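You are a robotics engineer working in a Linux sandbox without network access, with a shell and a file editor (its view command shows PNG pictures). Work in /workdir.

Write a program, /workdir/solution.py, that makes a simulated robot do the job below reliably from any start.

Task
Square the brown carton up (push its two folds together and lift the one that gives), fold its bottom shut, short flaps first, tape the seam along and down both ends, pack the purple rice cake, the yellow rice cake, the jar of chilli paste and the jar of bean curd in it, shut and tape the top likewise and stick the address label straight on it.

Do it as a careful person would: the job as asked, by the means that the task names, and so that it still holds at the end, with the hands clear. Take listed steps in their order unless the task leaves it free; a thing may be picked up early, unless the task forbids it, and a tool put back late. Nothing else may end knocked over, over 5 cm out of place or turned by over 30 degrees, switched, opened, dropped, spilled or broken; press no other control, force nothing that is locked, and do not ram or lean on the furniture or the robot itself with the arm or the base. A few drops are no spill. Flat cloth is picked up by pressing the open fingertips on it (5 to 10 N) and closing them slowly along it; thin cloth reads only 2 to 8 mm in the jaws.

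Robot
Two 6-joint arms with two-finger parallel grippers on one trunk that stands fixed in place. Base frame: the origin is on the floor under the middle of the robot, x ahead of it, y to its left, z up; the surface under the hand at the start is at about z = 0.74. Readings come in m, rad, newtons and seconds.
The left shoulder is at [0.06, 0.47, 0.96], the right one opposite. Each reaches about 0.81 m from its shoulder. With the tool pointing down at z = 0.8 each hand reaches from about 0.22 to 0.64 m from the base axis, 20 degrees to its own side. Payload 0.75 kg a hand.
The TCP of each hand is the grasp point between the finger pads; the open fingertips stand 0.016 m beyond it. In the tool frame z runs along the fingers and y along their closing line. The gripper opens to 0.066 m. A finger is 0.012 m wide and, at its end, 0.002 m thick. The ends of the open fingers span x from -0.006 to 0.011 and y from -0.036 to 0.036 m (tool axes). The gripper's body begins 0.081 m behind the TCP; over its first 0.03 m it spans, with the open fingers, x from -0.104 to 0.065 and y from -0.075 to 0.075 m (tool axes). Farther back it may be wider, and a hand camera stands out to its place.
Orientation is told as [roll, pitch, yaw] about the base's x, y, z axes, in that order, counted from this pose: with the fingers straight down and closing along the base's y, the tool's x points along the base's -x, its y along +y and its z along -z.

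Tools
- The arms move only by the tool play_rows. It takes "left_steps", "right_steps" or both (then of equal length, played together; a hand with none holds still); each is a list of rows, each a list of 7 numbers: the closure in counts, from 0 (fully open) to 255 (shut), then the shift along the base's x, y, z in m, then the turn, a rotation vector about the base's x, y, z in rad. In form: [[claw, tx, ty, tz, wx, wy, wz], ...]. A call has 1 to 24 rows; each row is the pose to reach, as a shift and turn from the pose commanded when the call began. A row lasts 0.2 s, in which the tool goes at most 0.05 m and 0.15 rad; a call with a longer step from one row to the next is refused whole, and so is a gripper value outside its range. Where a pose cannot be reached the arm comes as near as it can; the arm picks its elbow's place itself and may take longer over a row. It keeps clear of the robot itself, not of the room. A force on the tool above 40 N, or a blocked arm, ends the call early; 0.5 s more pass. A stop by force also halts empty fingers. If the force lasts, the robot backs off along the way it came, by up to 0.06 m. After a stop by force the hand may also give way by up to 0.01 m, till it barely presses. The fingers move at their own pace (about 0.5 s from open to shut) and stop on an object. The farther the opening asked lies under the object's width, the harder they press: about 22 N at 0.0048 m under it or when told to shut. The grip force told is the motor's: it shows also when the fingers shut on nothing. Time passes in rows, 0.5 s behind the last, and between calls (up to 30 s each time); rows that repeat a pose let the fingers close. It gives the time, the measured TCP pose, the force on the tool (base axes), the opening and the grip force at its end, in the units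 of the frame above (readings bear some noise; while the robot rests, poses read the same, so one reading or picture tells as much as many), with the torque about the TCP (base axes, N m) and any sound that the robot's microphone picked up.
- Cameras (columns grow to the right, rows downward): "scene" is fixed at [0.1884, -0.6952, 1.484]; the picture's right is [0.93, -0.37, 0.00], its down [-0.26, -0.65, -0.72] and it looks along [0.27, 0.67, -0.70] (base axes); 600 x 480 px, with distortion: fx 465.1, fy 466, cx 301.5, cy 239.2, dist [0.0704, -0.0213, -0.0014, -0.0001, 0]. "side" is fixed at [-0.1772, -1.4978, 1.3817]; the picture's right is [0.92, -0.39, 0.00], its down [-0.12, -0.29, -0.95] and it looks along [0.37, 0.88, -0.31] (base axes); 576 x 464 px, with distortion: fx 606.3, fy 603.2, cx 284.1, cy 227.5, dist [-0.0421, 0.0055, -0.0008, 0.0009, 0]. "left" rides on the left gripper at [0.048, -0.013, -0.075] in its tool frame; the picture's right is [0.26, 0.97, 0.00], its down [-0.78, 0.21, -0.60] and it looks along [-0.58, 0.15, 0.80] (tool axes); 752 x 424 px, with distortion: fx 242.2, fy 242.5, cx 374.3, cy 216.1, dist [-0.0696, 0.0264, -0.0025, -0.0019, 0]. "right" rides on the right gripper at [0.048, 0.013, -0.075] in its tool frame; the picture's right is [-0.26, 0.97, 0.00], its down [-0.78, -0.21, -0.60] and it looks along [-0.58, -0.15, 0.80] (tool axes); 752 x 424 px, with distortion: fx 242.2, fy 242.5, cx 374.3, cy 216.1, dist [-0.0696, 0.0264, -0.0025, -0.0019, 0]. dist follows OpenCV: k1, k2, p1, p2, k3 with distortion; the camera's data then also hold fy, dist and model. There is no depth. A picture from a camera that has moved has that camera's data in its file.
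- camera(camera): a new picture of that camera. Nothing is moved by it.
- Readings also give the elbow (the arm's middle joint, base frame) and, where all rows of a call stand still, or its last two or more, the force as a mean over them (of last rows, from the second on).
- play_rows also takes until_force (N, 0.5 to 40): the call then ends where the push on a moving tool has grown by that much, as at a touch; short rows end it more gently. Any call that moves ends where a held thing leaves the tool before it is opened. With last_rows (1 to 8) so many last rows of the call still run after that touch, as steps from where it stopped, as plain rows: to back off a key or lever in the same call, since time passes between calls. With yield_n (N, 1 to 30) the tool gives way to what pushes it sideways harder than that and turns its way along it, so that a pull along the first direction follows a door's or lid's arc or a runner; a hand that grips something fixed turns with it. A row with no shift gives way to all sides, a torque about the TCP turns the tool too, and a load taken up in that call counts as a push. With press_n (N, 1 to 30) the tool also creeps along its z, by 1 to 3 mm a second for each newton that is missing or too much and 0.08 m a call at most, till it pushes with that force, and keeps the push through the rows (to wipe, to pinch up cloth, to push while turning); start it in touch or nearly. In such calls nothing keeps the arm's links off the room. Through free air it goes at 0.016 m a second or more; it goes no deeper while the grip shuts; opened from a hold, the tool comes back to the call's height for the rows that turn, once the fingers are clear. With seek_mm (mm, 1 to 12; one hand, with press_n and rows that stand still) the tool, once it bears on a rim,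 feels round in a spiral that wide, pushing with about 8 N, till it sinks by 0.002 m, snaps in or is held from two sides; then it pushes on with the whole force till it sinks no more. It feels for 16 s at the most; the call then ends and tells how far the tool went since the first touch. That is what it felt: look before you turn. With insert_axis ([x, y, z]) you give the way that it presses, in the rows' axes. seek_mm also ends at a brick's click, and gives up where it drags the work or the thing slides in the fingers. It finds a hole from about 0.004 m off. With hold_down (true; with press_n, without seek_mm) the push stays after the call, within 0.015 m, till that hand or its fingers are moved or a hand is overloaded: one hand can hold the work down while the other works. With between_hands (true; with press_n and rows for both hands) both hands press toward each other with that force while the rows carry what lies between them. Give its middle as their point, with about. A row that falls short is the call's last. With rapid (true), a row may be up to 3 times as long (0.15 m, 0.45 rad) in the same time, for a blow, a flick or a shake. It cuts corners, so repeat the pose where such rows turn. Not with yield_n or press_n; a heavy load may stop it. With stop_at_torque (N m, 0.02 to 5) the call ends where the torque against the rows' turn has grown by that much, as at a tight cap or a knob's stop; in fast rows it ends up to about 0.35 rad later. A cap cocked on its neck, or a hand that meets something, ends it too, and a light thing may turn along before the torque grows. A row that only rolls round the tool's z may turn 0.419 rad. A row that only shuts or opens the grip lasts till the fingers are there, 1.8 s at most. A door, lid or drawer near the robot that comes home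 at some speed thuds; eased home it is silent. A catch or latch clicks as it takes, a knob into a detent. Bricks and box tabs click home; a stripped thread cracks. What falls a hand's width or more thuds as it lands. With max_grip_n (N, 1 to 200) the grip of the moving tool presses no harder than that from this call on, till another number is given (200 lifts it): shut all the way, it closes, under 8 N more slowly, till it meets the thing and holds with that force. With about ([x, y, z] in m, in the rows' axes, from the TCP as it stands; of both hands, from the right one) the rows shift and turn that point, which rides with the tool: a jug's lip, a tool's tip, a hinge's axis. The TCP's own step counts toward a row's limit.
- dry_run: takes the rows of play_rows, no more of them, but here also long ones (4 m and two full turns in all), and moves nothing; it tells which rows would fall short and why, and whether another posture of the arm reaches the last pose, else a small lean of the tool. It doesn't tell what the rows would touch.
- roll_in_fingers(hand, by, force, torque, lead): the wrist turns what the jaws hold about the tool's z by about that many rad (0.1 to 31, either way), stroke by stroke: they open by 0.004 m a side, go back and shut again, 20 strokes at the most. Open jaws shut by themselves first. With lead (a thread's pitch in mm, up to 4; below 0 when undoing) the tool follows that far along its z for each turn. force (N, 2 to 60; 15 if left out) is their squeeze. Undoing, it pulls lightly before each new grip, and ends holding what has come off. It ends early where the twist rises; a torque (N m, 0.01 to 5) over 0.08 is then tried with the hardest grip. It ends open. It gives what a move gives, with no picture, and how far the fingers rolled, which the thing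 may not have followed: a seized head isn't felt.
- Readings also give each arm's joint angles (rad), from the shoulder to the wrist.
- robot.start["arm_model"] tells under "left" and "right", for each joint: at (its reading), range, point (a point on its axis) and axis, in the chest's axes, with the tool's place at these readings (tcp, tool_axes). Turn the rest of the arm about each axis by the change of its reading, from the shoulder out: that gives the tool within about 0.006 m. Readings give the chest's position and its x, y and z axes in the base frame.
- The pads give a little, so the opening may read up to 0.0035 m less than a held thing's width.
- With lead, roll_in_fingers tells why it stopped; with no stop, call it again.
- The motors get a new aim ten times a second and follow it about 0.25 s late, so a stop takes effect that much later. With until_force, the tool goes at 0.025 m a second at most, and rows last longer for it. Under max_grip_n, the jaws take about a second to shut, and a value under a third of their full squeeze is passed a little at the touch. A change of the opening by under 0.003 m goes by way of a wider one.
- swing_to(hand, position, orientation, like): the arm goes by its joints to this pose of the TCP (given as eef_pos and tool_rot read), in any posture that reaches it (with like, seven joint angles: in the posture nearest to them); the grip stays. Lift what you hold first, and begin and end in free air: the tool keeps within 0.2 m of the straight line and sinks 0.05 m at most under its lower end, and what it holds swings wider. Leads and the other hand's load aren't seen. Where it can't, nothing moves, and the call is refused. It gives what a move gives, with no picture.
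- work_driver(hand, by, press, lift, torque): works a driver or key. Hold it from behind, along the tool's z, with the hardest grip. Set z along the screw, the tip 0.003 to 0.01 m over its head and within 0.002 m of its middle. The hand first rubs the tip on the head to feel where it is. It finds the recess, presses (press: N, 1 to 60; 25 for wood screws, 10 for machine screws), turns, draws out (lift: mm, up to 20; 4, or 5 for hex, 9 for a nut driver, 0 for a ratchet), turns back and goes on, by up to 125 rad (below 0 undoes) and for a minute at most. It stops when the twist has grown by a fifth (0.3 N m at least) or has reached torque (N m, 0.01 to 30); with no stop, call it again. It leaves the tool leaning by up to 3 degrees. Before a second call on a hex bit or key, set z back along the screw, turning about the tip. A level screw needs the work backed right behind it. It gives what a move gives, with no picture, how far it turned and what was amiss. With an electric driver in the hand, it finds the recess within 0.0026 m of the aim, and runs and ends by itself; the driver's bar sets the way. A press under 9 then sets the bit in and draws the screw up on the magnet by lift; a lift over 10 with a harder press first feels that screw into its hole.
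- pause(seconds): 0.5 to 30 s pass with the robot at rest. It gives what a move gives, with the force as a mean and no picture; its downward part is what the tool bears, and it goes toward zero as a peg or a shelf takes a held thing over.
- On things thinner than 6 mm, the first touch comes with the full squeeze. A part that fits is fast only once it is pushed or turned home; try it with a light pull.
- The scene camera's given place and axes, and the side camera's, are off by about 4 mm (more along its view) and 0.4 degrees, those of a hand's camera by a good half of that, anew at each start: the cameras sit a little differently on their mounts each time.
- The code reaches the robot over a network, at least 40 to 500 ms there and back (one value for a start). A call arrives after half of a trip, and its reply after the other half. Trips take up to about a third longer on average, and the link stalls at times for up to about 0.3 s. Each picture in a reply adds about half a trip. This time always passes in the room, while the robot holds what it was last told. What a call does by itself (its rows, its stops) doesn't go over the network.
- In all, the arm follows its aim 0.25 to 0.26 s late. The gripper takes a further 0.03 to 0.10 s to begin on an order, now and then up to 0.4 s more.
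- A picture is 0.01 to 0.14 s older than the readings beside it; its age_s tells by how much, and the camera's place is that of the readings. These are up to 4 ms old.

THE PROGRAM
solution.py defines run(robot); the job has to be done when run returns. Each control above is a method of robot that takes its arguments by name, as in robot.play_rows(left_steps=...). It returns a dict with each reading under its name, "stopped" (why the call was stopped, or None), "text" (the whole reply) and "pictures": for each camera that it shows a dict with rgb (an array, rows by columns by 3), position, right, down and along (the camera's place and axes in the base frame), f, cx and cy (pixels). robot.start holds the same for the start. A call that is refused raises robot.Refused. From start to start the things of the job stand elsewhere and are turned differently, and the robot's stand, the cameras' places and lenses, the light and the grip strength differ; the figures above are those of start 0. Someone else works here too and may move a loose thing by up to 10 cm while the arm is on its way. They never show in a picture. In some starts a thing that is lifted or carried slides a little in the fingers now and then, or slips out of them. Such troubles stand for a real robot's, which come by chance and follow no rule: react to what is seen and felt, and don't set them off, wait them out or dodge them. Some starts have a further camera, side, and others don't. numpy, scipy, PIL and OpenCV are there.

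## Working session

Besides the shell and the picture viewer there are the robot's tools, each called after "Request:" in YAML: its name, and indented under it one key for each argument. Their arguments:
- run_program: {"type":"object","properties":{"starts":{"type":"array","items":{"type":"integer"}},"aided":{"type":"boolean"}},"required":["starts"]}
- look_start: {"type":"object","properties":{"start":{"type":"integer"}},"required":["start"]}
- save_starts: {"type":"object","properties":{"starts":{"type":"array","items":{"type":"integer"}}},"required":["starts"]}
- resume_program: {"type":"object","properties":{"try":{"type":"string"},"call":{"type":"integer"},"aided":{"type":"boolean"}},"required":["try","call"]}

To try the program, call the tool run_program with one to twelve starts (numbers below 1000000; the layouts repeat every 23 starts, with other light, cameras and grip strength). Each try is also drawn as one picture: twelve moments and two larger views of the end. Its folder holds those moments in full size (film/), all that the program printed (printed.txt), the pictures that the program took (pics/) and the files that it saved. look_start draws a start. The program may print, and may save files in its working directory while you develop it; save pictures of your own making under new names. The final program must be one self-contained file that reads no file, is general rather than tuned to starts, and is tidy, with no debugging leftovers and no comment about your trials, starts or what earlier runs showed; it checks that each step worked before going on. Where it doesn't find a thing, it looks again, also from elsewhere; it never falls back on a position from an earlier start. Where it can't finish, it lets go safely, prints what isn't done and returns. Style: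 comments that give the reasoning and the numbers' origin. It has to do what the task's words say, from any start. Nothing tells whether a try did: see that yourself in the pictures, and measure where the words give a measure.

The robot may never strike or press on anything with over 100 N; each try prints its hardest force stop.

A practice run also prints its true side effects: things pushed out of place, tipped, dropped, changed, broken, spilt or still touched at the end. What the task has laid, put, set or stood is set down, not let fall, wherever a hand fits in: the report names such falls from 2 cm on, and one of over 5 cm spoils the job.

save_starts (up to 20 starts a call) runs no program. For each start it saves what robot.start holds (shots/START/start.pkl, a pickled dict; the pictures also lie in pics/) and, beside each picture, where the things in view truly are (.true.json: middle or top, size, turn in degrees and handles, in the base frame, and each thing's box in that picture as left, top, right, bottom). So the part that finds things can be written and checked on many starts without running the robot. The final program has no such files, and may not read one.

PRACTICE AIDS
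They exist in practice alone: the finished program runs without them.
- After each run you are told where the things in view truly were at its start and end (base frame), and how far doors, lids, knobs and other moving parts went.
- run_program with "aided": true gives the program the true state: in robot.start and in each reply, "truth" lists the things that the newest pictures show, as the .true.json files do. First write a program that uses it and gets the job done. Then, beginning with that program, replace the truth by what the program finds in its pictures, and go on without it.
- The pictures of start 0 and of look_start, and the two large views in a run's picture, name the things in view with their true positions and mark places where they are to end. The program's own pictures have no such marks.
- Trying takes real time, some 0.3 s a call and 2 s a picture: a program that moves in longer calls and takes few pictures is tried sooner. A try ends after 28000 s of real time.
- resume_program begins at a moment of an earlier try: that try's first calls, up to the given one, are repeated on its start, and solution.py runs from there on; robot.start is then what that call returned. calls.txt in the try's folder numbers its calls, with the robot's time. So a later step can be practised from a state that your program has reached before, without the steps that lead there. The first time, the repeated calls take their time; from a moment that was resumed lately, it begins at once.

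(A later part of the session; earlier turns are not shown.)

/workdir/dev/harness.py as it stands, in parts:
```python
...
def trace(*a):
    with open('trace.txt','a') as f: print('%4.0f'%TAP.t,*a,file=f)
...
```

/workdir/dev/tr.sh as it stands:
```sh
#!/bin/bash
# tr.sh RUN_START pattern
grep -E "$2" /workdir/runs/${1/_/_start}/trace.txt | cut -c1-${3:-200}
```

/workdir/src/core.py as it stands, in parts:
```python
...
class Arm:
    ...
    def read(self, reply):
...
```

```bash
cd /workdir; dev/tr.sh 085_47 "lay_|roll_on|bare|bear:|align" 175 | sed -n '1,75p' | sed 's/array//; s/ *| */|/; s/l p[^|]*|//'
```

```text
 463 align moved -5,-10,11 left over 1,3,-2 true ('157,12,42', 5)
 466 align moved 3,-3,-1 left over -2,2,-2 true ('166,7,30', 4)
 469 #253 lay_far_wall:169 r p512.3,-184.4,893.5 e3,-3,4 F-7,-2,-6 w22
 470 #254 lay_far_wall:169 r p508.6,-181.7,889.9 e-1,0,1 F-6,-1,-6 w22
 471 #255 lay_far_wall:170 l p316.4,-34.9,942.9 e-3,-1,2 F-3,2,14 w66
 473    true roll_on_wall:162 ('138,0,-52', ([-4.,  0.]), -22) w23.3 ('331,-148,881', 90) 
 473 #257 roll_on_wall:162 r p490.9,-167.9,886.1 e-1,1,-3 F13,-3,-3 w23
 476    true roll_on_wall:163 ('137,-1,-3', ([-3., -0.]), -22) w23.5 ('331,-148,881', 90) 
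 476 #259 roll_on_wall:163 r p490.5,-166.6,935.6 e-1,1,2 F0,-6,-7 w24
 478 #260 lay_far_wall:172 r p465.7,-139.7,959.7 e-26,28,5 F-1,0,-6 w22
 480 #261 lay_far_wall:173 r p489.4,-165.8,970.5 e-2,2,-7 F4,1,-3 w22|l p316.8,-35.1,943.0 e-2,-1,2 F-1,1,14 w66
 482 #262 lay_far_wall:169 r p516.7,-173.0,913.6 e0,-1,1 F-6,-1,-6 w22
 483 #263 lay_far_wall:170 l p318.2,-35.2,942.9 e-1,-1,2 F-4,3,14 w66
 484    true roll_on_wall:162 ('138,4,-30', ([-1.,  0.]), -26) w23.8 ('332,-148,881', 90) 
 484 #265 roll_on_wall:162 r p499.6,-158.7,909.2 e0,0,-4 F16,-4,-2 w24
 489    true roll_on_wall:163 ('136,4,-3', ([-1.,  0.]), -25) w23.8 ('332,-148,881', 90) 
 489 #267 roll_on_wall:163 r p498.5,-158.4,936.8 e-1,0,3 F2,-8,-8 w24
 491 #268 lay_far_wall:172 r p491.6,-151.1,949.8 e-8,8,-5 F5,-4,-5 w24
 493 #269 lay_far_wall:173 r p498.3,-157.8,970.4 e-1,1,-7 F7,2,-2 w22|l p318.0,-35.0,942.8 e-1,-1,2 F1,0,16 w66
 494 #270 lay_top:181 r p453.5,-129.0,965.8 e-4,5,-6 F4,4,-3 w22
 496    true lay_top:182 ('77,1,13', ([-5.,  0.]), 8) w21.9 ('332,-148,881', 90) 
 496 #272 lay_top:182 r p458.4,-130.0,958.8 e1,4,8 F1,0,11 w22
 497    true lay_top:182 ('78,-1,13', ([-4.,  1.]), 8) w21.9 ('332,-148,881', 90) 
 497 #274 lay_top:182 r p457.9,-130.8,958.9 e0,3,0 F-1,-2,6 w22
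 497 alignR moved -5,-7,0 left over -2,0,-9 true ('78,-1,13', 8)
 500 #277 lay_top:184 r p455.7,-131.2,967.4 e-2,3,-3 F-3,-2,-7 w22
 501 #278 lay_top:187 r p460.6,-134.3,962.3 e0,1,-7 F5,3,-2 w22
 505 #279 lay_top:188 r p465.0,-136.8,963.2 e0,1,-6 F4,3,-1 w22
 507    true lay_top:189 ('53,3,13', ([-6.,  0.]), 8) w21.9 ('332,-148,881', 90) 
 507 #281 lay_top:189 r p439.2,-117.4,958.6 e-2,2,0 F2,0,9 w22
 510 #282 lay_top:190 l p413.7,84.5,986.4 e0,1,-4 F3,-2,0 w66
 514    true lay_top:191 ('-88,6,13', ([-6.,  0.]), 12) w21.9 ('333,-147,881', 90) 
 514 #284 lay_top:191 r p330.6,-29.9,962.1 e1,5,3 F0,-2,9 w22
 519 #285 lay_top:192 l p463.9,-11.7,988.9 e-2,1,-1 F-3,2,0 w66
 520 #286 lay_top:193 l p431.8,-54.2,960.0 e-4,-1,0 F-1,0,1 w66
 526 #289 lay_top:195 r p297.3,-10.4,969.0 e-1,0,-8 F0,-2,-6 w22
 528 #290 lay_near_wall:203 r p321.4,-30.7,975.0 e0,-2,-1 F1,0,-5 w22
 530    true lay_near_wall:204 ('-69,0,14', ([-6., -2.]), 67) w23.3 ('332,-149,881', 90) 
 530 #292 lay_near_wall:204 r p323.8,-27.7,957.2 e2,1,6 F0,0,8 w23
 531    true lay_near_wall:204 ('-73,-3,12', ([-6., -1.]), 66) w23.3 ('332,-149,881', 90) 
 531 #294 lay_near_wall:204 r p320.2,-27.9,957.5 e-1,1,0 F0,-3,1 w23
 534 #295 lay_near_wall:205 r p265.8,13.6,926.5 e0,-1,-2 F-1,-1,-3 w22
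 536 #296 lay_near_wall:206 l p399.9,-96.9,961.5 e-2,0,2 F-4,4,0 w66
 539 #299 lay_near_wall:208 l p398.5,-95.9,940.6 e-3,1,3 F1,2,15 w65
 540 #300 lay_near_wall:211 r p273.4,16.0,924.8 e0,-2,-4 F0,0,-4 w22
 542    true roll_on_wall:162 ('-136,9,-42', ([-6., -1.]), 54) w23.3 ('332,-148,881', 90) 
 542 #302 roll_on_wall:162 r p284.8,6.7,922.2 e-3,-1,-6 F-6,13,-4 w23
 547    true roll_on_wall:163 ('-135,11,-7', ([-7., -2.]), 54) w23.2 ('332,-148,881', 90) 
 547 #304 roll_on_wall:163 r p285.0,6.4,955.7 e-1,-2,-8 F-6,10,-5 w23
 548 #305 lay_near_wall:213 r p268.8,19.0,967.2 e-3,0,-1 F-1,2,-4 w23
 550 #306 lay_near_wall:211 r p261.9,5.7,927.1 e0,-1,-1 F0,-3,-4 w23
 552    true roll_on_wall:162 ('-135,-5,-42', ([-6., -1.]), 54) w23.0 ('332,-148,881', 90) 
 552 #308 roll_on_wall:162 r p277.0,-4.0,921.4 e1,0,-7 F-8,12,-4 w23
 557    true roll_on_wall:163 ('-133,-4,3', ([-7., -2.]), 54) w23.0 ('332,-148,881', 90) 
 557 #310 roll_on_wall:163 r p276.5,-5.7,961.8 e0,-1,-2 F-5,4,-5 w23
 558 #311 lay_near_wall:213 r p262.1,7.5,966.8 e0,1,-2 F0,5,-3 w23
 560 #312 lay_near_wall:215 r p267.1,13.7,929.6 e0,1,1 F0,-4,-3 w23
 563    true lay_near_wall:216 ('-135,-1,-71', ([-8., -2.]), 53) w23.5 ('332,-148,881', 90) 
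 563 #314 lay_near_wall:216 r p280.7,0.8,894.4 e-1,-1,1 F-9,7,-2 w24
 566    true lay_near_wall:217 ('-148,3,-49', ([-5.,  0.]), 22) w23.5 ('332,-148,881', 90) 
 566 #316 lay_near_wall:217 r p282.5,7.0,906.2 e1,5,11 F-8,9,3 w24
 569 #317 lay_near_wall:218 r p263.1,16.3,985.3 e1,-1,-2 F1,-6,-7 w22
 606 #330 bare_spots:246 r p484.2,-149.2,936.3 e1,-1,-1 F-3,-1,-2 w66
 606 bare []
 928 align moved -4,-11,12 left over -5,3,-3 true ('156,2,46', 5)
 932 align moved -1,-1,-2 left over -8,-2,-2 true ('157,5,30', 4)
 935 #497 lay_far_wall:169 r p544.7,-108.4,806.8 e2,-1,0 F0,0,-3 w22
 936 #498 lay_far_wall:170 l p343.3,14.9,857.6 e-1,1,2 F-6,7,19 w65
 938    true roll_on_wall:162 ('137,-1,-56', ([-4., -0.]), -21) w23.7 ('368,-94,797', 90) 
 938 #500 roll_on_wall:162 r p524.8,-94.3,801.4 e1,1,-5 F8,-5,-6 w24
 941    true roll_on_wall:163 ('135,-6,-15', ([-2., -1.]), -20) w23.9 ('368,-94,797', 90) 
 941 #502 roll_on_wall:163 r p521.5,-93.2,843.1 e-3,2,-8 F13,-2,-5 w24
 942 #503 lay_far_wall:172 r p514.6,-85.8,869.6 e-9,10,-3 F11,0,-3 w24
 944 #504 lay_far_wall:173 r p523.4,-96.1,886.2 e-1,-1,-8 F9,4,-2 w22|l p343.2,14.8,857.7 e-2,1,2 F-3,5,21 w65
 946 #505 lay_far_wall:169 r p550.7,-96.8,831.0 e2,0,1 F-8,-2,-6 w22
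```

```bash
cd /workdir; cat > dev/walls.py <<'EOF'
"""true roller on the walls, per stroke"""
import sys,glob,re
for d in sorted(sum([glob.glob('/workdir/runs/'+g) for g in sys.argv[1:]],[])):
    row=[]; L=open(d+'/trace.txt').read().split('\n')
    for k,l in enumerate(L):
        m=re.match(r" *(\d+) +true (lay_\w+|roll_on_wall):(\d+) \('([-\d,]+)', array\(\[(.*?)\]\), (-?\d+)\) w([\d.]+)",l)
        if m and (m[2]!='lay_top' or m[3]=='191'):
            p=[int(x) for x in m[4].split(',')]; a=[int(float(x)) for x in m[5].split(',')]
            row.append('%s v%d z%d y%d l%s w%.0f'%('T' if m[2]=='lay_top' else 'F' if p[0]>100 else 'N' if p[0]<-100 else 'R',p[1],p[2],a[0],m[6],float(m[7])))
        m=re.match(r" *(\d+) bare (.*)",l)
        if m or 'FAILED in tape' in l:
            print(d[-11:].replace('_start','_'),'|'.join(row),'=>',m[2].replace("'",'') if m else 'FAILED'); row=[]
EOF
python3 dev/walls.py '085*'
```

```text
085_29 F v2 z-52 y-3 l-22 w23|F v-1 z-10 y-2 l-22 w23|F v9 z-29 y-3 l-26 w23|F v5 z-13 y-2 l-25 w24|T v3 z14 y-3 l13 w22|R v-1 z13 y-5 l64 w22|R v-1 z13 y-5 l63 w22|N v12 z-29 y-2 l55 w23|N v11 z-24 y-4 l54 w23|R v15 z21 y-5 l58 w22|N v-1 z-28 y-2 l55 w23|N v0 z18 y-4 l57 w22|N v8 z-55 y-3 l55 w23|N v3 z-48 y-2 l25 w22 => []
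085_29 F v0 z-58 y-4 l-21 w23|F v-3 z-17 y-4 l-20 w24|F v12 z-32 y-5 l-23 w23|F v3 z-24 y-1 l-22 w25|T v6 z12 y-4 l14 w22|R v-6 z13 y-6 l65 w22|N v7 z-38 y0 l55 w23|N v8 z-28 y-2 l55 w23|N v7 z10 y-3 l57 w23|N v-9 z-38 y-1 l55 w23|N v-8 z12 y-3 l57 w23|N v-3 z-63 y-1 l55 w23|N v1 z-55 y1 l27 w22 => []
085_36 F v1 z-58 y2 l-17 w24|F v-10 z-23 y9 l-13 w25|F v-17 z-47 y16 l-13 w28|F v-20 z-50 y16 l-11 w30|F v-21 z-49 y18 l-9 w31|F v-19 z-49 y16 l-8 w32|F v-18 z-50 y16 l-7 w33|F v-25 z-37 y14 l-3 w36|T v1 z13 y-1 l24 w22|R v2 z13 y-2 l72 w23|R v2 z14 y-2 l73 w23|R v3 z13 y-2 l74 w23|N v-8 z-60 y-16 l55 w26|N v-11 z-64 y-19 l53 w27|N v-12 z-63 y-19 l53 w27|N v-13 z-34 y-20 l51 w28|N v-33 z-67 y-20 l51 w28|N v-33 z-37 y-21 l50 w28|N v-29 z-99 y-22 l50 w28|N v-22 z-63 y-18 l19 w28 => [-122,-12, -122,-30]
085_36  => FAILED
085_36 F v-1 z-56 y-2 l-17 w24|F v-12 z-11 y8 l-14 w25|F v-22 z-44 y17 l-14 w28|F v-26 z-46 y17 l-11 w30|F v-25 z-45 y16 l-9 w31|F v-25 z-45 y16 l-8 w32|F v-32 z-33 y16 l-4 w36|T v-28 z15 y-1 l24 w22|R v-54 z14 y-18 l70 w22|N v-57 z-31 y-27 l58 w24|N v-69 z-41 y-33 l52 w26|N v-78 z-47 y-39 l46 w28 => FAILED
085_36 F v-5 z-57 y1 l-16 w24|F v-16 z-22 y9 l-12 w26|F v-23 z-42 y14 l-12 w28|F v-29 z-49 y16 l-9 w31|F v-22 z-50 y14 l-6 w33|F v-27 z-48 y16 l-6 w34 => FAILED
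085_38 F v3 z-45 y-3 l-20 w23|F v3 z-44 y-3 l-20 w23|F v0 z-6 y-2 l-18 w23|F v13 z-25 y-2 l-23 w23|F v7 z-11 y-1 l-22 w23|T v7 z13 y-3 l16 w22|R v-1 z14 y-5 l70 w23|R v-1 z14 y-5 l70 w23|N v15 z-36 y-1 l58 w23|N v15 z-32 y-2 l58 w23|N v12 z-2 y-2 l59 w23|N v0 z-36 y-2 l58 w23|N v-2 z6 y-2 l59 w23|N v7 z-64 y-1 l58 w23|N v5 z-49 y0 l28 w23 => []
085_38 F v2 z-53 y0 l-20 w23|F v2 z-51 y0 l-20 w23|F v0 z-10 y1 l-18 w23|F v12 z-30 y1 l-22 w23|F v8 z-16 y2 l-21 w24|T v4 z11 y-2 l18 w22|R v-3 z10 y-2 l66 w22|N v8 z-41 y1 l55 w23|N v9 z-35 y0 l55 w23|N v10 z-5 y0 l56 w23|N v-7 z-41 y0 l55 w23|N v-6 z-5 y0 l55 w23|N v2 z-66 y0 l55 w23|N v6 z-52 y1 l26 w23 => []
085_39 F v-8 z-52 y-1 l-18 w23|F v-4 z3 y-3 l-18 w23|F v3 z-27 y-1 l-22 w23|F v-1 z-15 y1 l-21 w24|T v5 z13 y-3 l19 w22|N v7 z14 y-3 l65 w22|N v14 z-2 y-3 l65 w22|N v15 z-4 y-3 l64 w22|N v17 z27 y-5 l62 w23|N v4 z-19 y-2 l60 w23|N v4 z-19 y-2 l59 w23|R v2 z24 y-7 l60 w23|N v8 z-47 y-3 l59 w23|N v7 z-41 y-1 l27 w23 => []
085_39 F v-7 z-64 y1 l-18 w23|F v-3 z-12 y0 l-18 w24|F v8 z-34 y2 l-21 w24|F v-1 z-24 y3 l-21 w24|T v7 z11 y-3 l18 w22|R v10 z12 y-1 l62 w22|N v15 z-13 y-2 l60 w22|N v16 z-16 y-1 l59 w22|N v16 z-17 y-1 l58 w23|R v14 z19 y-6 l58 w23|N v-2 z-24 y-2 l56 w23|N v-1 z-26 y-2 l55 w23|R v-4 z19 y-7 l58 w23|N v4 z-52 y-4 l55 w23|N v3 z-50 y-4 l25 w24 => []
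085_40 F v5 z-56 y-2 l-17 w23|F v2 z-7 y-1 l-16 w23|F v14 z-32 y-2 l-21 w23|F v15 z-33 y-2 l-20 w23|F v8 z-18 y3 l-18 w24|T v7 z13 y-1 l20 w22|R v10 z13 y-3 l71 w22|R v8 z12 y-3 l71 w22|N v24 z-32 y-1 l61 w23|N v24 z15 y-2 l63 w23|N v11 z-34 y0 l60 w23|N v7 z12 y-3 l62 w23|N v16 z-62 y-2 l60 w23|N v12 z-51 y-1 l29 w23 => []
085_40 F v1 z-61 y1 l-16 w23|F v0 z-11 y1 l-16 w23|F v9 z-42 y2 l-19 w24|F v0 z-24 y5 l-17 w25|T v3 z11 y-1 l20 w22|R v0 z11 y-1 l63 w22|R v-2 z11 y-1 l63 w22|N v11 z-36 y0 l53 w24|N v10 z-30 y-1 l53 w23|N v12 z11 y-5 l55 w23|N v-3 z-33 y0 l55 w24|N v-4 z12 y-3 l56 w23|N v6 z-63 y0 l53 w23|N v7 z-54 y-1 l28 w23 => []
085_43  => FAILED
085_43  => FAILED
085_43  => FAILED
085_44 F v-2 z-40 y-2 l-21 w23|F v-7 z-6 y-3 l-19 w23|F v2 z-29 y-1 l-24 w24|F v-1 z-16 y1 l-22 w24|T v1 z13 y-6 l14 w22|R v3 z12 y-5 l64 w22|R v2 z13 y-6 l64 w22|N v19 z-28 y-2 l56 w23|N v20 z-21 y-4 l56 w23|R v20 z18 y-5 l58 w22|N v6 z-27 y-2 l56 w23|N v5 z17 y-5 l58 w23|N v14 z-55 y-2 l56 w23|N v14 z-46 y-3 l25 w23 => []
085_44 F v1 z-52 y-2 l-22 w23|F v-1 z-48 y-1 l-22 w23|F v-5 z-18 y1 l-20 w24|F v2 z-35 y0 l-23 w24|F v2 z-29 y1 l-23 w24|F v0 z-19 y1 l-22 w25|T v2 z12 y-4 l15 w22|R v-2 z13 y-4 l62 w22|R v-3 z11 y-5 l61 w22|N v12 z-31 y-1 l53 w22|N v12 z-23 y-3 l53 w22|R v11 z13 y-6 l55 w23|N v-3 z-29 y-1 l53 w23|R v-4 z13 y-6 l55 w23|N v7 z-54 y-2 l53 w23|N v7 z-50 y-1 l25 w23 => []
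085_46 F v1 z-52 y-4 l-21 w23|F v-2 z-7 y-2 l-20 w23|F v9 z-33 y-2 l-23 w24|F v1 z-14 y-2 l-22 w24|T v9 z13 y-5 l16 w22|R v3 z13 y-6 l70 w23|R v1 z12 y-7 l68 w23|N v20 z-37 y-3 l58 w23|N v20 z-5 y-3 l58 w23|N v6 z-39 y-3 l59 w23|N v5 z-5 y-3 l58 w23|N v13 z-66 y-3 l57 w23|N v13 z-51 y-2 l28 w22 => []
085_46 F v-2 z-56 y-1 l-21 w24|F v-4 z-18 y0 l-19 w24|F v3 z-34 y0 l-21 w24|F v3 z-18 y1 l-21 w24|T v5 z12 y-4 l16 w22|R v-1 z11 y-4 l65 w22|R v-1 z12 y-4 l64 w22|N v12 z-34 y-1 l55 w23|N v12 z12 y-5 l56 w23|N v-3 z-34 y-1 l55 w22|R v-1 z12 y-5 l56 w22|N v6 z-61 y-2 l55 w22|N v8 z-51 y1 l27 w22 => []
085_47 F v0 z-52 y-4 l-22 w23|F v-1 z-3 y-3 l-22 w24|F v4 z-30 y-1 l-26 w24|F v4 z-3 y-1 l-25 w24|T v6 z13 y-6 l12 w22|R v0 z14 y-6 l67 w23|R v-3 z12 y-6 l66 w23|N v9 z-42 y-6 l54 w23|N v11 z-7 y-7 l54 w23|N v-5 z-42 y-6 l54 w23|N v-4 z3 y-7 l54 w23|N v-1 z-71 y-8 l53 w24|N v3 z-49 y-5 l22 w24 => []
085_47 F v-1 z-56 y-4 l-21 w24|F v-6 z-15 y-2 l-20 w24|F v-2 z-35 y1 l-22 w25|F v-4 z-19 y1 l-22 w25|T v9 z12 y-8 l12 w22|R v-6 z12 y-7 l63 w23|R v-6 z11 y-8 l62 w23|N v-8 z-42 y-15 l49 w24|N v-11 z-45 y-17 l47 w24|N v-11 z-45 y-17 l47 w24|N v-19 z-15 y-22 l45 w25|N v-30 z-50 y-17 l46 w24|N v-39 z-16 y-22 l44 w25|N v-29 z-69 y-20 l46 w24|N v-48 z-44 y-21 l13 w25 => [-122,-12]
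085_47  => FAILED
085_47 F v1 z-49 y-3 l-21 w23|F v-1 z-10 y-3 l-20 w24|F v2 z-33 y0 l-22 w25|F v1 z-39 y0 l-22 w25|F v-3 z-25 y1 l-22 w25|T v9 z12 y-6 l12 w22|R v-6 z13 y-7 l65 w23|R v-8 z12 y-7 l64 w23|N v-5 z-45 y-11 l51 w23|N v-9 z-48 y-14 l49 w24|N v-11 z-48 y-14 l48 w24|N v-16 z-18 y-18 l46 w25|N v-31 z-55 y-17 l47 w24|N v-31 z-54 y-16 l47 w24|N v-35 z-19 y-20 l45 w25|N v-28 z-76 y-19 l46 w24|N v-36 z-45 y-18 l14 w25 => [-122,-12]
085_47  => FAILED
085_47 F v-2 z-56 y-2 l-21 w23|F v-7 z-17 y-1 l-20 w24|F v-1 z-37 y0 l-22 w25|F v-1 z-21 y2 l-21 w25|T v9 z12 y-4 l12 w22|R v-3 z12 y-6 l61 w23|R v-4 z12 y-6 l61 w24|N v-1 z-39 y-9 l49 w23|N v-2 z-41 y-9 l47 w23|N v-2 z-43 y-9 l47 w23|N v-6 z-12 y-14 l45 w24|N v-21 z-49 y-13 l45 w24|N v-22 z-49 y-13 l45 w24|N v-25 z-14 y-16 l44 w24|N v-18 z-70 y-15 l44 w24|N v-15 z-47 y-12 l17 w25 => []
085_48 F v1 z-51 y-3 l-20 w23|F v0 z-18 y-2 l-19 w23|F v14 z-21 y-1 l-21 w23|F v14 z-6 y-2 l-20 w23|T v-1 z13 y-2 l17 w22|R v7 z13 y0 l65 w22|R v5 z14 y-1 l65 w22|N v18 z-15 y0 l59 w23|R v16 z26 y-3 l60 w23|N v4 z-17 y0 l59 w23|R v0 z23 y-4 l60 w23|N v11 z-46 y0 l58 w23|N v15 z-42 y-3 l25 w23 => []
085_48 F v-1 z-52 y-3 l-20 w23|F v-2 z-46 y1 l-20 w23|F v-4 z-9 y0 l-21 w23|F v7 z-25 y-2 l-24 w23|F v9 z-21 y-1 l-24 w23|F v7 z-4 y0 l-24 w23|T v3 z12 y-2 l16 w22|R v4 z11 y-2 l62 w22|R v3 z12 y-2 l62 w22|N v16 z-22 y1 l55 w23|R v18 z17 y-1 l57 w22|N v0 z-24 y1 l55 w23|R v4 z17 y-2 l58 w23|N v9 z-49 y1 l55 w23|N v9 z-49 y0 l26 w23 => []
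085_53 F v-3 z-58 y-2 l-18 w23|F v-5 z-14 y-2 l-17 w23|F v5 z-41 y-1 l-21 w24|F v2 z-23 y2 l-19 w24|T v10 z13 y-3 l16 w22|R v5 z12 y-5 l66 w22|R v5 z12 y-6 l66 w22|N v18 z-26 y-4 l59 w22|N v14 z13 y-8 l59 w23|N v1 z-33 y-5 l56 w23|N v1 z-33 y-4 l56 w23|N v-3 z13 y-9 l58 w23|N v5 z-63 y-6 l56 w23|N v9 z-48 y-1 l26 w23 => []
```

```bash
cd /workdir; cat src/label.py; dev/tr.sh 085_48 "." 210 | sed -n '/done tape2/,$p' | head -40
```

```text
from tape import *

# ---------------------------------------------------------------- the label


def pinching(along, pitch):
    """The left fingers one above the other, pointing along a level direction and so many degrees down."""
    return frame(lean(along, 90 - pitch), -np.cross(Z, along))


def way_to_the_label(w):
    """Way points to the label's free end, and from there upward; and by how much the hand stands askew to it.

    Near the arms' plate the hand has to be steeper, and askew where the forearm would have to make a half turn."""
    place, best = w.feeder.place, (-np.inf,)
    for askew, pitch in itertools.product(range(0, 31, 5), range(20, 56, 5)):
        ways = [Way(place.at(0.018 - LABEL[0] / 2 - back, 0, FEEDER[2] + 0.001 + up),
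                    pinching(turn(Z, askew) @ place.u, np.interp(up, [0.02, 0.14], [pitch, 21])), FINGERTIP, gap=0.03)
                for back, up in ((0.03, 0.05), (0.026, 0), (0, 0), (0.005, 0.02), (0.02, 0.05), (0.03, 0.1), (0.04, 0.16))]
        clear = w.room.room_for(w.left, ways, [w.feeder.name])
        if clear > -0.01:
            postures = np.array([w.left.posture(way) for way in ways])
            if postures[:, 3].max() < 0 and np.abs(np.diff(postures, axis=0)).max() < 0.7:
                best = max(best, (min(clear, 0.012) - 0.0007 * askew - 0.0005 * abs(pitch - 30), askew, ways), key=lambda entry: entry[0])
    if len(best) == 1:
        raise Failed("the label is out of reach")
    _, askew, ways = best
    return ways[:3], [way.moved(gap=0.0) for way in ways[3:]], askew


def take_label(w):
    """Pinch the end that overhangs the feeder and peel the label up. Returns how far the hand is askew to it."""
    left, feeder = w.left, w.feeder
    for _ in range(4):
        planned = feeder.place
        w.travel({left: w.gaze(left, planned.at(z=FEEDER[2]), planned.u, 15, 0.13)})
        if not w.find(feeder, [w.view("left", left)], 0.05, left):
            w.find_again(feeder, left)
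        elif feeder.place.near(planned, 0.035, 20):
            break
    (above, before, pinch), peel, askew = way_to_the_label(w)
    w.travel({left: above})
    w.go({left: before}, within=0.002)
    w.go({left: pinch}, within=0.002)
    w.grip(left, 0.0)
    w.move({left: peel}, step=0.009)
    return askew


def see_label(w, shape, spread, views):
    """Fit the label against the shut carton; None if it does not show."""
    return w.fit_on_carton(views, shape, spread, lambda parts, _: outlines_of(views, parts, (LIGHT,), (), True, (BROWN, ORANGE, GREEN), 0.02))


def stick_label(w):
    """Lay the hanging label along the middle of the left long flap, far end first, and press it on."""
    carton, (left, right) = w.carton, w.arms
    askew = take_label(w)
    u, v, aside = carton.place.u, carton.place.v, 0.036
    twist, shift = np.eye(3), 0.0

    def holding(x, z, gap=None):
        """Higher up the hand is flatter, which keeps its last joint within range."""
        R = twist @ pinching(carton.place.u, np.interp(z, [0.04, 0.09], [30, 21]))
        return Way(carton.at(x, aside + shift, z + 0.001) + R @ FINGERTIP, R @ turn(Y, -askew), FINGERTIP, gap=gap)

    def hanging(place, du, dv, dz, yaw, roll, *droops):
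        """The label bends at its thirds; beyond the fingers it droops from their 21 degrees to about 46."""
        axes = place.axes @ turn(Z, yaw) @ turn(X, roll)
        spine = np.cumsum([np.zeros(3)] + [lean(X, 90 - pitch) * LABEL[0] / 3 for pitch in vec(21, 40, 46) + (0, *droops)], axis=0)
        return [place.at(du - 0.027, aside + dv, carton.rim + dz + 0.0925) + np.vstack([spine + Y * side * LABEL[1] / 2 for side in (-1, 1)]) @ axes.T]

    def lying(place, du, dv, yaw):
        return [place.moved(du, aside + dv, yaw).box(LABEL, z=carton.rim + BOARD / 2)]

    def pressing(x, z, force=0.0, y=0.0):
        return Way(carton.at(x, aside + y, z + 0.001), frame(lean(v, 15), -v), HEEL, -Z * force, 0.03)

    def press(x):
        w.go({right: [pressing(x, 0.03), pressing(x, 0.01)]})
        w.move({right: pressing(x, 0, 8)}, step=0.005, hold=2)

    w.travel({left: holding(-0.023, 0.11)}, pace=0.6)
    w.go({left: holding(-0.023, 0.09)}, within=0.002)
    seen = False
    for toward in (0.8, 0.5, 0.8):
        w.travel({right: w.gaze(right, carton.at(0.01, 0.02, 0.03), v - u * toward, 20, 0.13)})
        error = see_label(w, hanging, (0.008, 0.01, 0.008, 6, 4, 8, 8), w.look(right))
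        if error is not None:
            seen, shift, twist = True, shift - error[1], turn(u, -error[4]) @ turn(Z, -error[3]) @ twist
            w.go({left: holding(-0.023, 0.09)}, within=0.002)
            if abs(error[1]) < 0.003 and abs(error[3]) < 2:
                break
    if not seen:
        raise Failed("the label is not in the fingers")
    w.travel({right: pressing(0.04, 0.09, y=-0.04)})
    w.go({left: [holding(x, z) for x, z in ((-0.025, 0.069), (-0.033, 0.056), (-0.042, 0.04), (-0.048, 0.018))]}, step=0.006)
    press(0.035)
    w.grip(left, 0.015)
    w.move({left: holding(-0.085, 0.025)}, step=0.006)
    w.go({left: holding(-0.12, 0.09)})
    for x in (0, -0.03):
        w.go({right: right.goal.moved(Z * 0.02, push=Z * 0)})
        press(x)
    w.go({right: [pressing(-0.03, 0.03), pressing(-0.03, 0.09, y=-0.03)]})
    laid = see_label(w, lying, (0.02, 0.01, 8), w.stand_back(carton.at()))
    w.rest(left, right)
    if laid is None:
        raise Failed("the label does not show on the carton")
 998 done tape2
1004 #615 take_label:36 l p391.1,156.5,817.0 e-2,0,2 F-1,3,-1 w66
1004 find label feeder [ 0.43  0.15 -8.28] err -4,-5,4 103/0.50
1006 #617 take_label:36 l p424.9,148.9,816.4 e-2,0,1 F2,-2,0 w66
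1006 find label feeder NOT FOUND [  0.431   0.154 -12.   ]
1008 #619 find_again:251 l p427.1,146.4,742.1 e1,-2,2 F0,0,-1 w66
1008 find label feeder [  0.43   0.17 -10.77] err -5,15,1 266/0.86
1011 #622 take_label:36 l p426.2,171.5,816.7 e0,2,2 F1,-1,2 w66
1011 find label feeder [  0.43   0.15 -12.96] err 1,-3,-1 189/0.81
1022 #625 take_label:42 l p363.9,169.3,865.1 e0,3,-1 F0,-1,1 w30
1023 #626 take_label:43 l p366.4,166.7,815.1 e-2,1,-1 F-1,2,1 w30
1024 #627 take_label:43 l p368.8,165.1,814.8 e0,-1,-1 F-1,0,0 w30
1025 #628 take_label:44 l p377.0,146.8,812.5 e-17,-13,-3 F-10,0,2 w31
1025 (take_label:44) the left hand is held up on its way
1025 FAILED in label  label:58 label:44
1025  l p377.0,146.8,812.5 e-17,-13,-3 F-10,0,2 w31 | r p482.9,-115.4,854.7 e5,-2,0 F-1,0,0 w66
1025 bbf=90 btf=90 bw=91 ltf=90 lw=89 rbf=90 rtf=90 rw=89
1027 #632 let_go:14 l p365.1,150.1,821.9 e0,0,-1 F0,0,0 w30
1029 #633 let_go:14 l p330.3,158.9,918.8 e1,-1,3 F2,1,-2 w30
1030 #634 let_go:14 r p467.3,-216.7,981.4 e1,-2,0 F-2,-1,-1 w66
1032 #635 let_go:14 r p466.3,-240.9,1081.4 e1,-1,-4 F-1,1,-1 w66
1041 #637 take_label:36 l p429.9,150.1,815.2 e-2,-1,0 F-2,1,-1 w66
1041 find label feeder NOT FOUND [  0.432   0.154 -11.   ]
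1043 #639 find_again:251 l p430.4,147.3,741.5 e-1,-4,1 F0,0,-2 w66
1043 find label feeder [  0.43   0.17 -10.14] err -7,16,1 261/0.81
1045 #642 take_label:36 l p423.7,168.4,814.8 e-1,-2,0 F-1,0,0 w66
1045 find label feeder NOT FOUND [  0.432   0.154 -11.   ]
1047 #644 find_again:251 l p425.1,168.3,741.4 e0,-2,1 F-1,0,-1 w66
1047 find label feeder [  0.42   0.17 -10.31] err -8,16,1 257/0.82
1050 #647 take_label:36 l p421.4,169.9,816.6 e-3,0,2 F0,0,1 w66
1050 find label feeder [  0.43   0.15 -12.72] err 0,-3,-2 180/0.78
1061 #650 take_label:42 l p364.7,168.4,865.8 e0,3,0 F1,0,1 w30
1062 #651 take_label:43 l p365.2,165.2,817.5 e-3,0,2 F-1,2,1 w30
1063 #652 take_label:43 l p368.8,164.6,815.8 e0,0,0 F-1,2,0 w30
1064 #653 take_label:44 l p377.3,148.6,811.9 e-16,-11,-4 F-9,0,1 w31
1064 (take_label:44) the left hand is held up on its way
1064 FAILED in label  label:58 label:44
1064  l p377.3,148.6,811.9 e-16,-11,-4 F-9,0,1 w31 | r p467.3,-242.3,1088.8 e2,-2,4 F2,0,0 w66
1064 bbf=90 btf=90 bw=91 fbf=90 ftf=90 rbf=90 rtf=90 rw=89
1066 #657 let_go:14 l p365.0,151.9,821.3 e-1,0,-1 F0,-1,0 w30
```

```bash
cd /workdir; cat src/goods.py src/room.py
```

```text
from eyes import *

# ---------------------------------------------------------------- where the work is done


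def beside_the_folds(w, flat, height=0.0):
    """Fingertips that stand ready to squeeze the flat carton from both sides."""
    return {arm: Way(flat.at(-arm.side * (FLAT[0] / 2 + 0.012), 0, height), frame(lean(inward, tilt), -inward), TOE, gap=0.03)
            for arm, tilt in zip(w.arms, (6, 15)) for inward in [flat.u * arm.side]}


class Plan:
    """The carton's places during the job.

    They lie where both arms reach with bent wrists, and as far to the right as the feeder demands.
    For taping the seam runs at a slant, so that the gun passes the arms' plate at its near end."""

    def __init__(self, w):
        feeder, neighbours = feeder_shape(w.feeder.place), Room()
        fixed = [part for thing in (w.feeder, w.gun, w.leaflet) if thing.place for part in thing.shape(thing.place)]
        neighbours.put("fixed", fixed)
        self.gun = None

        def first_clear(places, margin):
            gaps = [min(separation([place.box((LENGTH, WIDTH, UPSIDE_DOWN))], feeder), margin) for place in places]
            return places[int(np.argmax(gaps))]

        def flat_fits(place):
            """Both hands have to get in beside the folds; apart from that, the usual place is best."""
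            gaps = [neighbours.room_for(arm, [arm.eased(way)]) for arm, way in beside_the_folds(w, place).items()]
            unusual = np.linalg.norm((place.values - (0.445, -0.13, -90)) * (2, 1, 0.006))
            return min(*gaps, separation(flat_shape(place), fixed) - 0.005, 0.011) - 0.05 * unusual

        shifts = np.arange(0, 0.071, 0.005)
        self.flat = max(itertools.starmap(Place, itertools.product((0.42, 0.432, 0.445), np.arange(-0.22, -0.07, 0.0075), (-100, -95, -90, -85))),
                        key=flat_fits)
        self.squared = first_clear([Place(0.437, -0.12 - shift, -90) for shift in shifts], 0.135)
        self.standing = first_clear([Place(0.39, -0.08 - shift, -90) for shift in shifts], 0.06)
        self.taping = first_clear([Place(0.382 - shift / 5, -0.07 - shift, -31 - 50 * shift) for shift in shifts], 0.05)
        self.packing = first_clear([Place(0.4 - shift / 5, -0.025 - shift, -32 - 100 * shift) for shift in shifts], 0.035)

    def kept_free(self, flat):
        """The space that the carton and the left hand beside it need, the flat carton's way included."""
        return [np.vstack(flat_shape(flat) + flat_shape(self.flat)), self.flat.box((0.08, 0.09, 0.1), u=-FLAT[0] / 2),
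                self.squared.box((0.24, 0.12, 0.1), u=-LENGTH / 2), self.standing.box((LENGTH + 0.04, WIDTH + 0.04, 0.1)),
                *(place.box((LENGTH + 0.04, WIDTH + 0.05, 0.1)) for place in (self.taping, self.packing))]


# ---------------------------------------------------------------- the goods

def is_jar(thing):
    return thing.shape is jar_shape


class Grasp:
    """The left hand's fingers astride one of the goods, leaning by `pitch` toward the heading `yaw`."""

    def __init__(self, thing, place, yaw, pitch):
        self.yaw, self.pitch = yaw, pitch
        toward = turn(Z, yaw) @ X
        # A cake is held beyond its middle, so that the hand stays clear of the carton's near end.
        at = place.at(z=0.04) if is_jar(thing) else place.at(z=0.021) + toward * 0.012
        self.way = Way(at, frame(lean(toward, pitch), -toward), gap=FULL_OPENING)

    def back(self, distance):
        return self.way.moved(-self.way.R[:, 2] * distance, gap=FULL_OPENING)


def packing_pitch(thing):
    """The lean that lets the hand's body pass over the carton's flaps while the thing stands level in it."""
    return 30 if is_jar(thing) else 15


def best_grasp(w, room, thing, place, pitches):
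    """The grasp with the most room round the hand, and that room."""
    outward = heading(place.centre - w.left.shoulder)
    best = (-np.inf, None, -1.0)
    for pitch in pitches:
        for yaw in outward + np.arange(-120, 121, 10) if is_jar(thing) else (place.yaw, place.yaw + 180):
            grasp = Grasp(thing, place, yaw, pitch)
            ways = [grasp.back(distance) for distance in (0, 0.03, 0.07)] + [grasp.way.moved(Z * 0.05)]
            clear = room.room_for(w.left, ways, [thing.name])
            score = min(clear, 0.015) - 1e-5 * abs(wrap(yaw - outward)) - 1e-4 * abs(pitch - pitches[0])
            best = max(best, (score, grasp, clear), key=lambda entry: entry[0])
    return best[1:]


def room_when_packed(w, thing, place):
    """The room round the hand that takes the thing from this place when the carton stands open."""
    room = w.room.plus("carton", carton_shape(w.plan.packing, UPRIGHT, (0, 0), (-30, -30)))
    for gone in (w.flat, *w.goods[:w.goods.index(thing)]):
        room.drop(gone.name)
    return best_grasp(w, room, thing, place, (packing_pitch(thing),))[1]


def pick(w, thing, pitches):
    """Take one of the goods, after a last look from just in front of it. Returns the grasp."""
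    left = w.left
    for count in range(5):
        planned = thing.place
        grasp, clear = best_grasp(w, w.room, thing, planned, pitches)
        # The hand's model is some millimetres too large; after a second look a tight grasp is tried too.
        if clear < (-0.012 if count else -0.004):
            w.find_again(thing, left)
            continue
        w.travel({left: grasp.back(0.07)})
        if not w.find(thing, [w.view("left", left)], 0.05, left):
            w.find_again(thing, left)
            continue
        if not thing.place.near(planned, 0.025, 180 if is_jar(thing) else 15):
            continue
        turned = 0 if is_jar(thing) else wrap(thing.place.yaw - planned.yaw, 180)
        grasp = Grasp(thing, thing.place, grasp.yaw + turned, grasp.pitch)
        w.go({left: grasp.back(0.05)}, within=0.002)
        if w.move({left: grasp.way}, step=0.015) and left.behind() @ grasp.way.R[:, 2] < 0.01:
            w.grip(left, 0.0)
            if 0.042 < left.width < 0.058:
                points = (thing.shape(thing.place)[0][::3] - grasp.way.p) @ grasp.way.R
                left.carry(thing, 2.2, points.mean(axis=0), points)
                w.room.drop(thing.name)
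                w.go({left: grasp.way.moved(Z * 0.05)}, step=0.02)
                return grasp
            w.grip(left, FULL_OPENING)
        w.go({left: grasp.back(0.07)})
    raise Failed("the %s could not be gripped" % thing.name)


def free_spot(w, thing, pitch):
    """A place on the table, out of the way, from which the thing can be packed later; and the grasp there."""
    busy = w.plan.kept_free(w.flat.place or w.plan.flat)
    others = [part for other in (*w.goods, w.feeder) if other is not thing and other.place for part in other.shape(other.place)]
    crowd = Room().plus("others", others).plus("work", busy)
    spots = []
    for x, y, yaw in itertools.product(np.arange(0.3, 0.65, 0.02), np.arange(0.14, 0.62, 0.02), (0,) if is_jar(thing) else range(-90, 90, 30)):
        place = Place(x, y, yaw)
        points = thing.shape(place)[0]
        if w.on_table(points) > 0.03:
            spots.append((min(crowd.distance(points).min(), 0.045) - 0.03 * np.hypot(x - 0.42, y - 0.3), place))
    for _, place in sorted(spots, key=lambda spot: -spot[0])[:300]:
        grasp, clear = best_grasp(w, w.room, thing, place, (pitch,))
        if clear > 0.012 and room_when_packed(w, thing, place) > 0.018:
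            return place, grasp
    raise Failed("there is no room to set the %s down" % thing.name)


def set_aside(w, thing, pitch):
    """Set what the left hand holds down on a free spot."""
    left = w.left
    place, grasp = free_spot(w, thing, pitch)
    w.travel({left: grasp.way.moved(Z * 0.05)}, pace=0.7)
    w.move({left: grasp.way.moved(-Z * 0.001)}, step=0.012)
    left.empty()
    w.grip(left, FULL_OPENING)
    w.note(thing, place)
    w.go({left: grasp.back(0.07)})


def move_aside(w, thing):
    first = packing_pitch(thing)
    set_aside(w, thing, pick(w, thing, (first, 15, 0, -15, -30, 40, 50, 60)).pitch)


def clear_the_place(w):
    """Goods that would be in the carton's way, or out of reach beside it, go further left; the freest first."""
    w.plan = w.plan or Plan(w)
    busy = w.plan.kept_free(w.flat.place)
    for _ in range(2 * len(w.goods)):
        in_the_way = [thing for thing in w.goods if separation(thing.shape(thing.place), busy) < 0.008
                      or room_when_packed(w, thing, thing.place) < 0.008]
        if not in_the_way:
            return
        move_aside(w, max(in_the_way, key=lambda thing: best_grasp(w, w.room, thing, thing.place, (15, -15))[1]))
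    raise Failed("the goods could not be cleared away")
from sight import *

# Sizes in m, from the things' outlines in the pictures.
TABLE = 0.74
LENGTH, WIDTH, HEIGHT, FLAP, BOARD = 0.24, 0.17, 0.111, 0.086, 0.0035
FLAT = vec(LENGTH + WIDTH + 0.003, HEIGHT + 2 * FLAP, 0.01)
UPSIDE_DOWN, UPRIGHT = HEIGHT + FLAP, HEIGHT + BOARD      # the height of the rim above the table
JAR_RADIUS, JAR_HEIGHT = 0.026, 0.058
CAKE = vec(0.123, 0.05, 0.036)
LABEL, FEEDER = vec(0.114, 0.076, 0.001), vec(0.12, 0.112, 0.075)
# The gun's frame: x from the handle to the roller, y toward the blade, z up as it lies; the origin is
# in the middle of its outline, GUN_HEIGHT over the table.
GUN_HEIGHT = 0.029
HANDLE, ROLL, ROLLER, ROLLER_RADIUS = vec(-0.087, -0.0175, 0), vec(0.036, 0.0075, 0), vec(0.1415, -0.0505, 0), 0.012


class Place:
    """A spot on the table with axes: u along the thing, v across it to the left."""

    def __init__(self, x, y, yaw):
        self.values, self.yaw = vec(x, y, yaw), yaw
        self.centre, self.axes = vec(x, y, TABLE), turn(Z, yaw)
        self.u, self.v = self.axes.T[:2]

    def at(self, u=0.0, v=0.0, z=0.0):
        return self.centre + self.axes @ vec(u, v, z)

    def local(self, points):
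        return (points - self.centre) @ self.axes

    def moved(self, u=0.0, v=0.0, yaw=0.0):
        return Place(*self.at(u, v)[:2], self.yaw + yaw)

    def toward(self, other, t):
        return Place(*self.values + (other.values - self.values) * t)

    def near(self, other, distance, degrees):
        return np.linalg.norm(self.centre - other.centre) < distance and abs(wrap(self.yaw - other.yaw, 180)) < degrees

    def box(self, size, u=0.0, v=0.0, z=0.0):
        """A box that stands at the height z."""
        return box(self.at(u, v, z + size[2] / 2), self.axes, size)


def flat_shape(place):
    return [place.box(FLAT, z=0.004)]


def tube_shape(place, angle):
    """The carton on its side, its walls raised to the angle; the place is the middle of the lower wall."""
    c, s = cos_sin(angle)
    return [vec(*[place.at(u + top * c, v, top * s + z) for u in (-LENGTH / 2 - 0.002, LENGTH / 2 + 0.002)
                  for v in (-FLAT[1] / 2, FLAT[1] / 2) for top, z in ((0, 0), (WIDTH, BOARD))])]


def carton_shape(place, rim, short=(), long=()):
    """The carton with the angles of its upper flaps (0 up, 90 shut), first the one at -u or -v."""
    parts = [place.box((LENGTH + BOARD, WIDTH + BOARD, rim))]
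    for inward, half, size, hinge, angles in ((place.u, LENGTH / 2, WIDTH - 0.006, rim - 0.004, short),
                                              (place.v, WIDTH / 2, LENGTH - 0.002, rim, long)):
        for inward, angle in zip((inward, -inward), angles):
            along = -lean(-inward, angle)
            parts.append(box(place.at(z=hinge) - inward * half + along * FLAP / 2, frame(along, inward), (BOARD, size, FLAP)))
    return parts


def on_end_shape(place):
    """The carton on one of its ends, with its open top toward +u."""
    return [place.box((UPSIDE_DOWN, WIDTH + BOARD, LENGTH + BOARD))]


def jar_shape(place):
    return [drum(place.centre, place.axes, ((0, 0.022), (0.005, JAR_RADIUS), (0.04, JAR_RADIUS), (JAR_HEIGHT, 0.025)))]


def cake_shape(place):
    """A pillow: rounded across, and thinner toward its ends."""
    c, s = cos_sin(np.arange(0, 360, 30))
    c, s = np.sign(c) * np.abs(c) ** 0.7, np.sign(s) * np.abs(s) ** 0.7
    rings = [np.column_stack([0 * c + end * u, c * across, s * up]) for end in (-1, 1)
             for u, across, up in ((0.55, 1, 1), (0.85, 0.85, 0.7), (1, 0.45, 0.2))]
    return [place.at(z=CAKE[2] / 2) + np.vstack(rings) * CAKE / 2 @ place.axes.T]


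def gun_parts():
    """Handle, roll, the tape from the roll round the roller, its tail, and the plate, in the gun's frame."""
    roll, roller = (drum(centre, np.eye(3), ((-0.024, radius), (0.024, radius)))
                    for centre, radius in ((ROLL, 0.055), (ROLLER, ROLLER_RADIUS)))
    web, tail = (np.vstack([roller, vec([x, y, -0.024], [x, y, 0.024])]) for x, y in ((0.08, 0.04), (0.131, -0.028)))
    plate = vec(*[(x, y, z) for x, y in ((-0.03, -0.03), (-0.03, 0.012), (0.15, -0.06), (0.135, -0.025))
                  for z in (-GUN_HEIGHT, -0.026)])
    return [box(HANDLE, np.eye(3), (0.133, 0.02, 0.031)), roll, web, tail, plate]


GUN = gun_parts()


def gun_shape(place):
    return [place.at(z=GUN_HEIGHT) + points @ place.axes.T for points in GUN]


def label_shape(place):
    return [place.box(LABEL, z=FEEDER[2] - LABEL[2] / 2)]


def feeder_shape(place):
    """The feeder with its label, whose middle is the place and whose free end points along -u."""
    return [place.box(FEEDER, u=0.026), *label_shape(place)]


def leaflet_shape(place):
    """The stand behind the middle of its foot: 0.41 m wide, 0.3 m long and leaning back by 30 degrees."""
    return [vec(*[place.at(u, v, z) for u, z in ((0, 0), (0.15, 0.26), (0.17, 0)) for v in (-0.205, 0.205)])]


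def separation(first, second):
    """How far apart two lists of convex parts are, at the least."""
    def beyond(part, points):
        faces = ConvexHull(part).equations
        return (points @ faces[:, :3].T + faces[:, 3]).min(axis=0).max()
    return min(max(beyond(a, b), beyond(b, a)) for a in first for b in second)


# Balls (x, y, z, radius) in the tool frame that cover the hand: its rail, its two cameras and its body.
HAND_BALLS = vec([0, -0.06, -0.1, 0.019], [0, 0.06, -0.1, 0.019], [0, -0.028, -0.105, 0.028], [0, 0.028, -0.105, 0.028],
                 [-0.087, 0, -0.116, 0.027], [-0.05, 0, -0.12, 0.02], [0.052, 0, -0.077, 0.022],
                 [0, 0, -0.14, 0.036], [0, 0, -0.2, 0.036])
# The same for a finger; its y counts from the pad.
FINGER_BALLS = vec([0.002, 0.002, 0.011, 0.006], [0, 0.005, -0.012, 0.009], [0, 0.008, -0.038, 0.015], [0, 0.01, -0.065, 0.02])
SLAB = box(vec(0, 0, 0.8575), np.eye(3), (0.41, 1.3, 0.055))      # the plate that carries both arms


def arm_shape(arm):
    """Boxes round the fingers, the hand and the forearm."""
    p, R, places, _ = arm.fk(arm.q)
    elbow, wrist = places[2:4]
    return [box(p - R[:, 2] * 0.03, R, (0.03, 0.09, 0.09)), box(p + R @ vec(-0.02, 0, -0.145), R, (0.17, 0.15, 0.13)),
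            box((elbow + wrist) / 2, frame(wrist - elbow, X + Z), (0.06, 0.06, FOREARM + 0.06))]


class Room:
    """What the arms have to keep clear of: convex parts by name."""

    def __init__(self):
        self.faces = {}
        self.put("slab", [SLAB])

    def plus(self, name, parts):
        """A copy of the room with one thing more, or in another place."""
        room = copy.copy(self)
        room.faces = dict(self.faces)
        room.put(name, parts)
        return room

    def put(self, name, parts):
        self.faces[name] = [ConvexHull(points).equations for points in parts]

    def drop(self, name):
        self.faces.pop(name, None)

    def distance(self, points, but=()):
        """How far each point is, at the least, from the nearest part."""
        return np.min([(points @ faces[:, :3].T + faces[:, 3]).max(axis=1)
                       for name, parts in self.faces.items() if name not in but for faces in parts], axis=0)

    def clearance(self, arm, q, gap=None, but=(), loaded=True):
        """The least distance between the room and the forearm, the hand or what it carries."""
        p, R, places, _ = arm.fk(q)
        finger = FINGER_BALLS + vec(0, (arm.gap if gap is None else gap) / 2, 0, 0)
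        balls = np.vstack([HAND_BALLS, finger, finger * vec(1, -1, 1, 1), arm.carried[:None if loaded else 0]])
        points = np.vstack([p + balls[:, :3] @ R.T, np.linspace(places[3], places[2], 6)[1:]])
        distance = np.minimum(self.distance(points, but), points[:, 2] - TABLE + 0.02)
        return (distance - np.append(balls[:, 3], [0.032] * 5)).min()

    def room_for(self, arm, ways, but=()):
        """The empty hand's least clearance at these way points; -1 if one is out of easy reach."""
        try:
            return min(self.clearance(arm, arm.posture(way, 0.12), way.gap, but, False) for way in ways)
        except Failed:
            return -1.0

    def route(self, arm, way, margin=0.03):
        """Postures from the arm's present one to the way point: up, across and down as far as needed."""
        start, end = arm.q_goal, arm.posture(arm.eased(way))

        def lifted(q, height):
            p, R, places, _ = arm.fk(q)
            wrist = places[3] + Z * height - arm.shoulder
            room = np.sqrt(max(0.585 ** 2 - wrist[2] ** 2, 0)) / np.hypot(*wrist[:2])
            return arm.nearest(p + Z * height - wrist * vec(1, 1, 0) * max(1 - room, 0), R, q) if height else q

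        def least(a, b):
            count = int(np.abs(b - a).max() / 0.06) + 2
            return min(self.clearance(arm, q) for q in np.linspace(a, b, count))

        def shortfall(a, b, *ends):
            """By how much the leg comes nearer to things than the margin, or than its fixed ends are."""
            return max(min([margin] + [self.clearance(arm, q) - 0.003 for q in ends]) - least(a, b), 0)

        heights = (0, 0.04, 0.08, 0.13, 0.19, 0.26)
        ups, downs = ([(h, top, shortfall(q, top, q)) for h in heights for top in [lifted(q, h)] if top is not None]
                      for q in (start, end))
        best = (np.inf, None)
        for (h0, q0, miss0), (h1, q1, miss1) in sorted(itertools.product(ups, downs), key=lambda pair: pair[0][0] + pair[1][0]):
            if miss0 + miss1 < best[0]:
                miss = miss0 + miss1 + shortfall(q0, q1, *[q for h, q in ((h0, q0), (h1, q1)) if not h])
                best = min(best, (miss + 0.002 * (h0 + h1) * (miss > 0), [start, q0, q1, end]), key=lambda entry: entry[0])
        self.miss = best[0]  # dev
        return best[1]
```

```bash
cd /workdir; python3 dev/show.py 085_48 | tail -c 300; ls runs/085_start48 runs/085_start48/film; cat runs/085_start48/printed.txt | cut -c1-250 | tail -12; grep -n "feeder" runs/085_start48/trace.txt | cut -c1-160 | head
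```

```text
536l 545s 546l 550s 551l 558s 560s 562s 571s 573s 575s 580s 582s 583s 584l 588s 590s 591s 592l 597s 600s 609s 611s 620s 622s 626s 628s 632s 634s 645s 646l 647r 649s 650l 651r 652s 653l 654r 656l 658l 660s 661l 663l 669s 670l 671r 678l 680s 681l 683l 685s 686l 688l 694s 695l 696r 703l 708s 709l 710r
runs/085_start48:
align_235.pkl
align_264.pkl
align_272.pkl
align_506.pkl
align_511.pkl
align_544.pkl
align_552.pkl
calls.txt
film
film.png
marks.pkl
pics
printed.txt
solution.py
trace.txt

runs/085_start48/film:
00_0s.png
01_198s.png
02_444s.png
03_567s.png
04_732s.png
05_866s.png
06_895s.png
07_926s.png
08_947s.png
09_995s.png
10_1043s.png
11_1093s.png
pack@442 top@473 tape2@614 1006 find label feeder NOT FOUND [  0.431   0.154 -12.   ]
1008 find label feeder [  0.43   0.17 -10.77] err -5,15,1 266/0.86
1025 (take_label:44) the left hand is held up on its way
1025 FAILED in label  label:58 label:44
1041 find label feeder NOT FOUND [  0.432   0.154 -11.   ]
1043 find label feeder [  0.43   0.17 -10.14] err -7,16,1 261/0.81
1045 find label feeder NOT FOUND [  0.432   0.154 -11.   ]
1047 find label feeder [  0.42   0.17 -10.31] err -8,16,1 257/0.82
1064 (take_label:44) the left hand is held up on its way
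1064 FAILED in label  label:58 label:44
1093 (take_label:44) the left hand is held up on its way
1093 FAILED in label  label:58 label:44
10:   6 find label feeder [ 0.39  0.16 19.16] err -18,11,2 721/0.77
551:1004 find label feeder [ 0.43  0.15 -8.28] err -4,-5,4 103/0.50
553:1006 find label feeder NOT FOUND [  0.431   0.154 -12.   ]
555:1008 find label feeder [  0.43   0.17 -10.77] err -5,15,1 266/0.86
557:1011 find label feeder [  0.43   0.15 -12.96] err 1,-3,-1 189/0.81
571:1041 find label feeder NOT FOUND [  0.432   0.154 -11.   ]
573:1043 find label feeder [  0.43   0.17 -10.14] err -7,16,1 261/0.81
575:1045 find label feeder NOT FOUND [  0.432   0.154 -11.   ]
577:1047 find label feeder [  0.42   0.17 -10.31] err -8,16,1 257/0.82
579:1050 find label feeder [  0.43   0.15 -12.72] err 0,-3,-2 180/0.78
```

```bash
cd /workdir; python3 dev/show.py 085_48 0 654 656 660 661 663 -c 3 -s 0.8
```

```text
(1152, 1806, 3)
```

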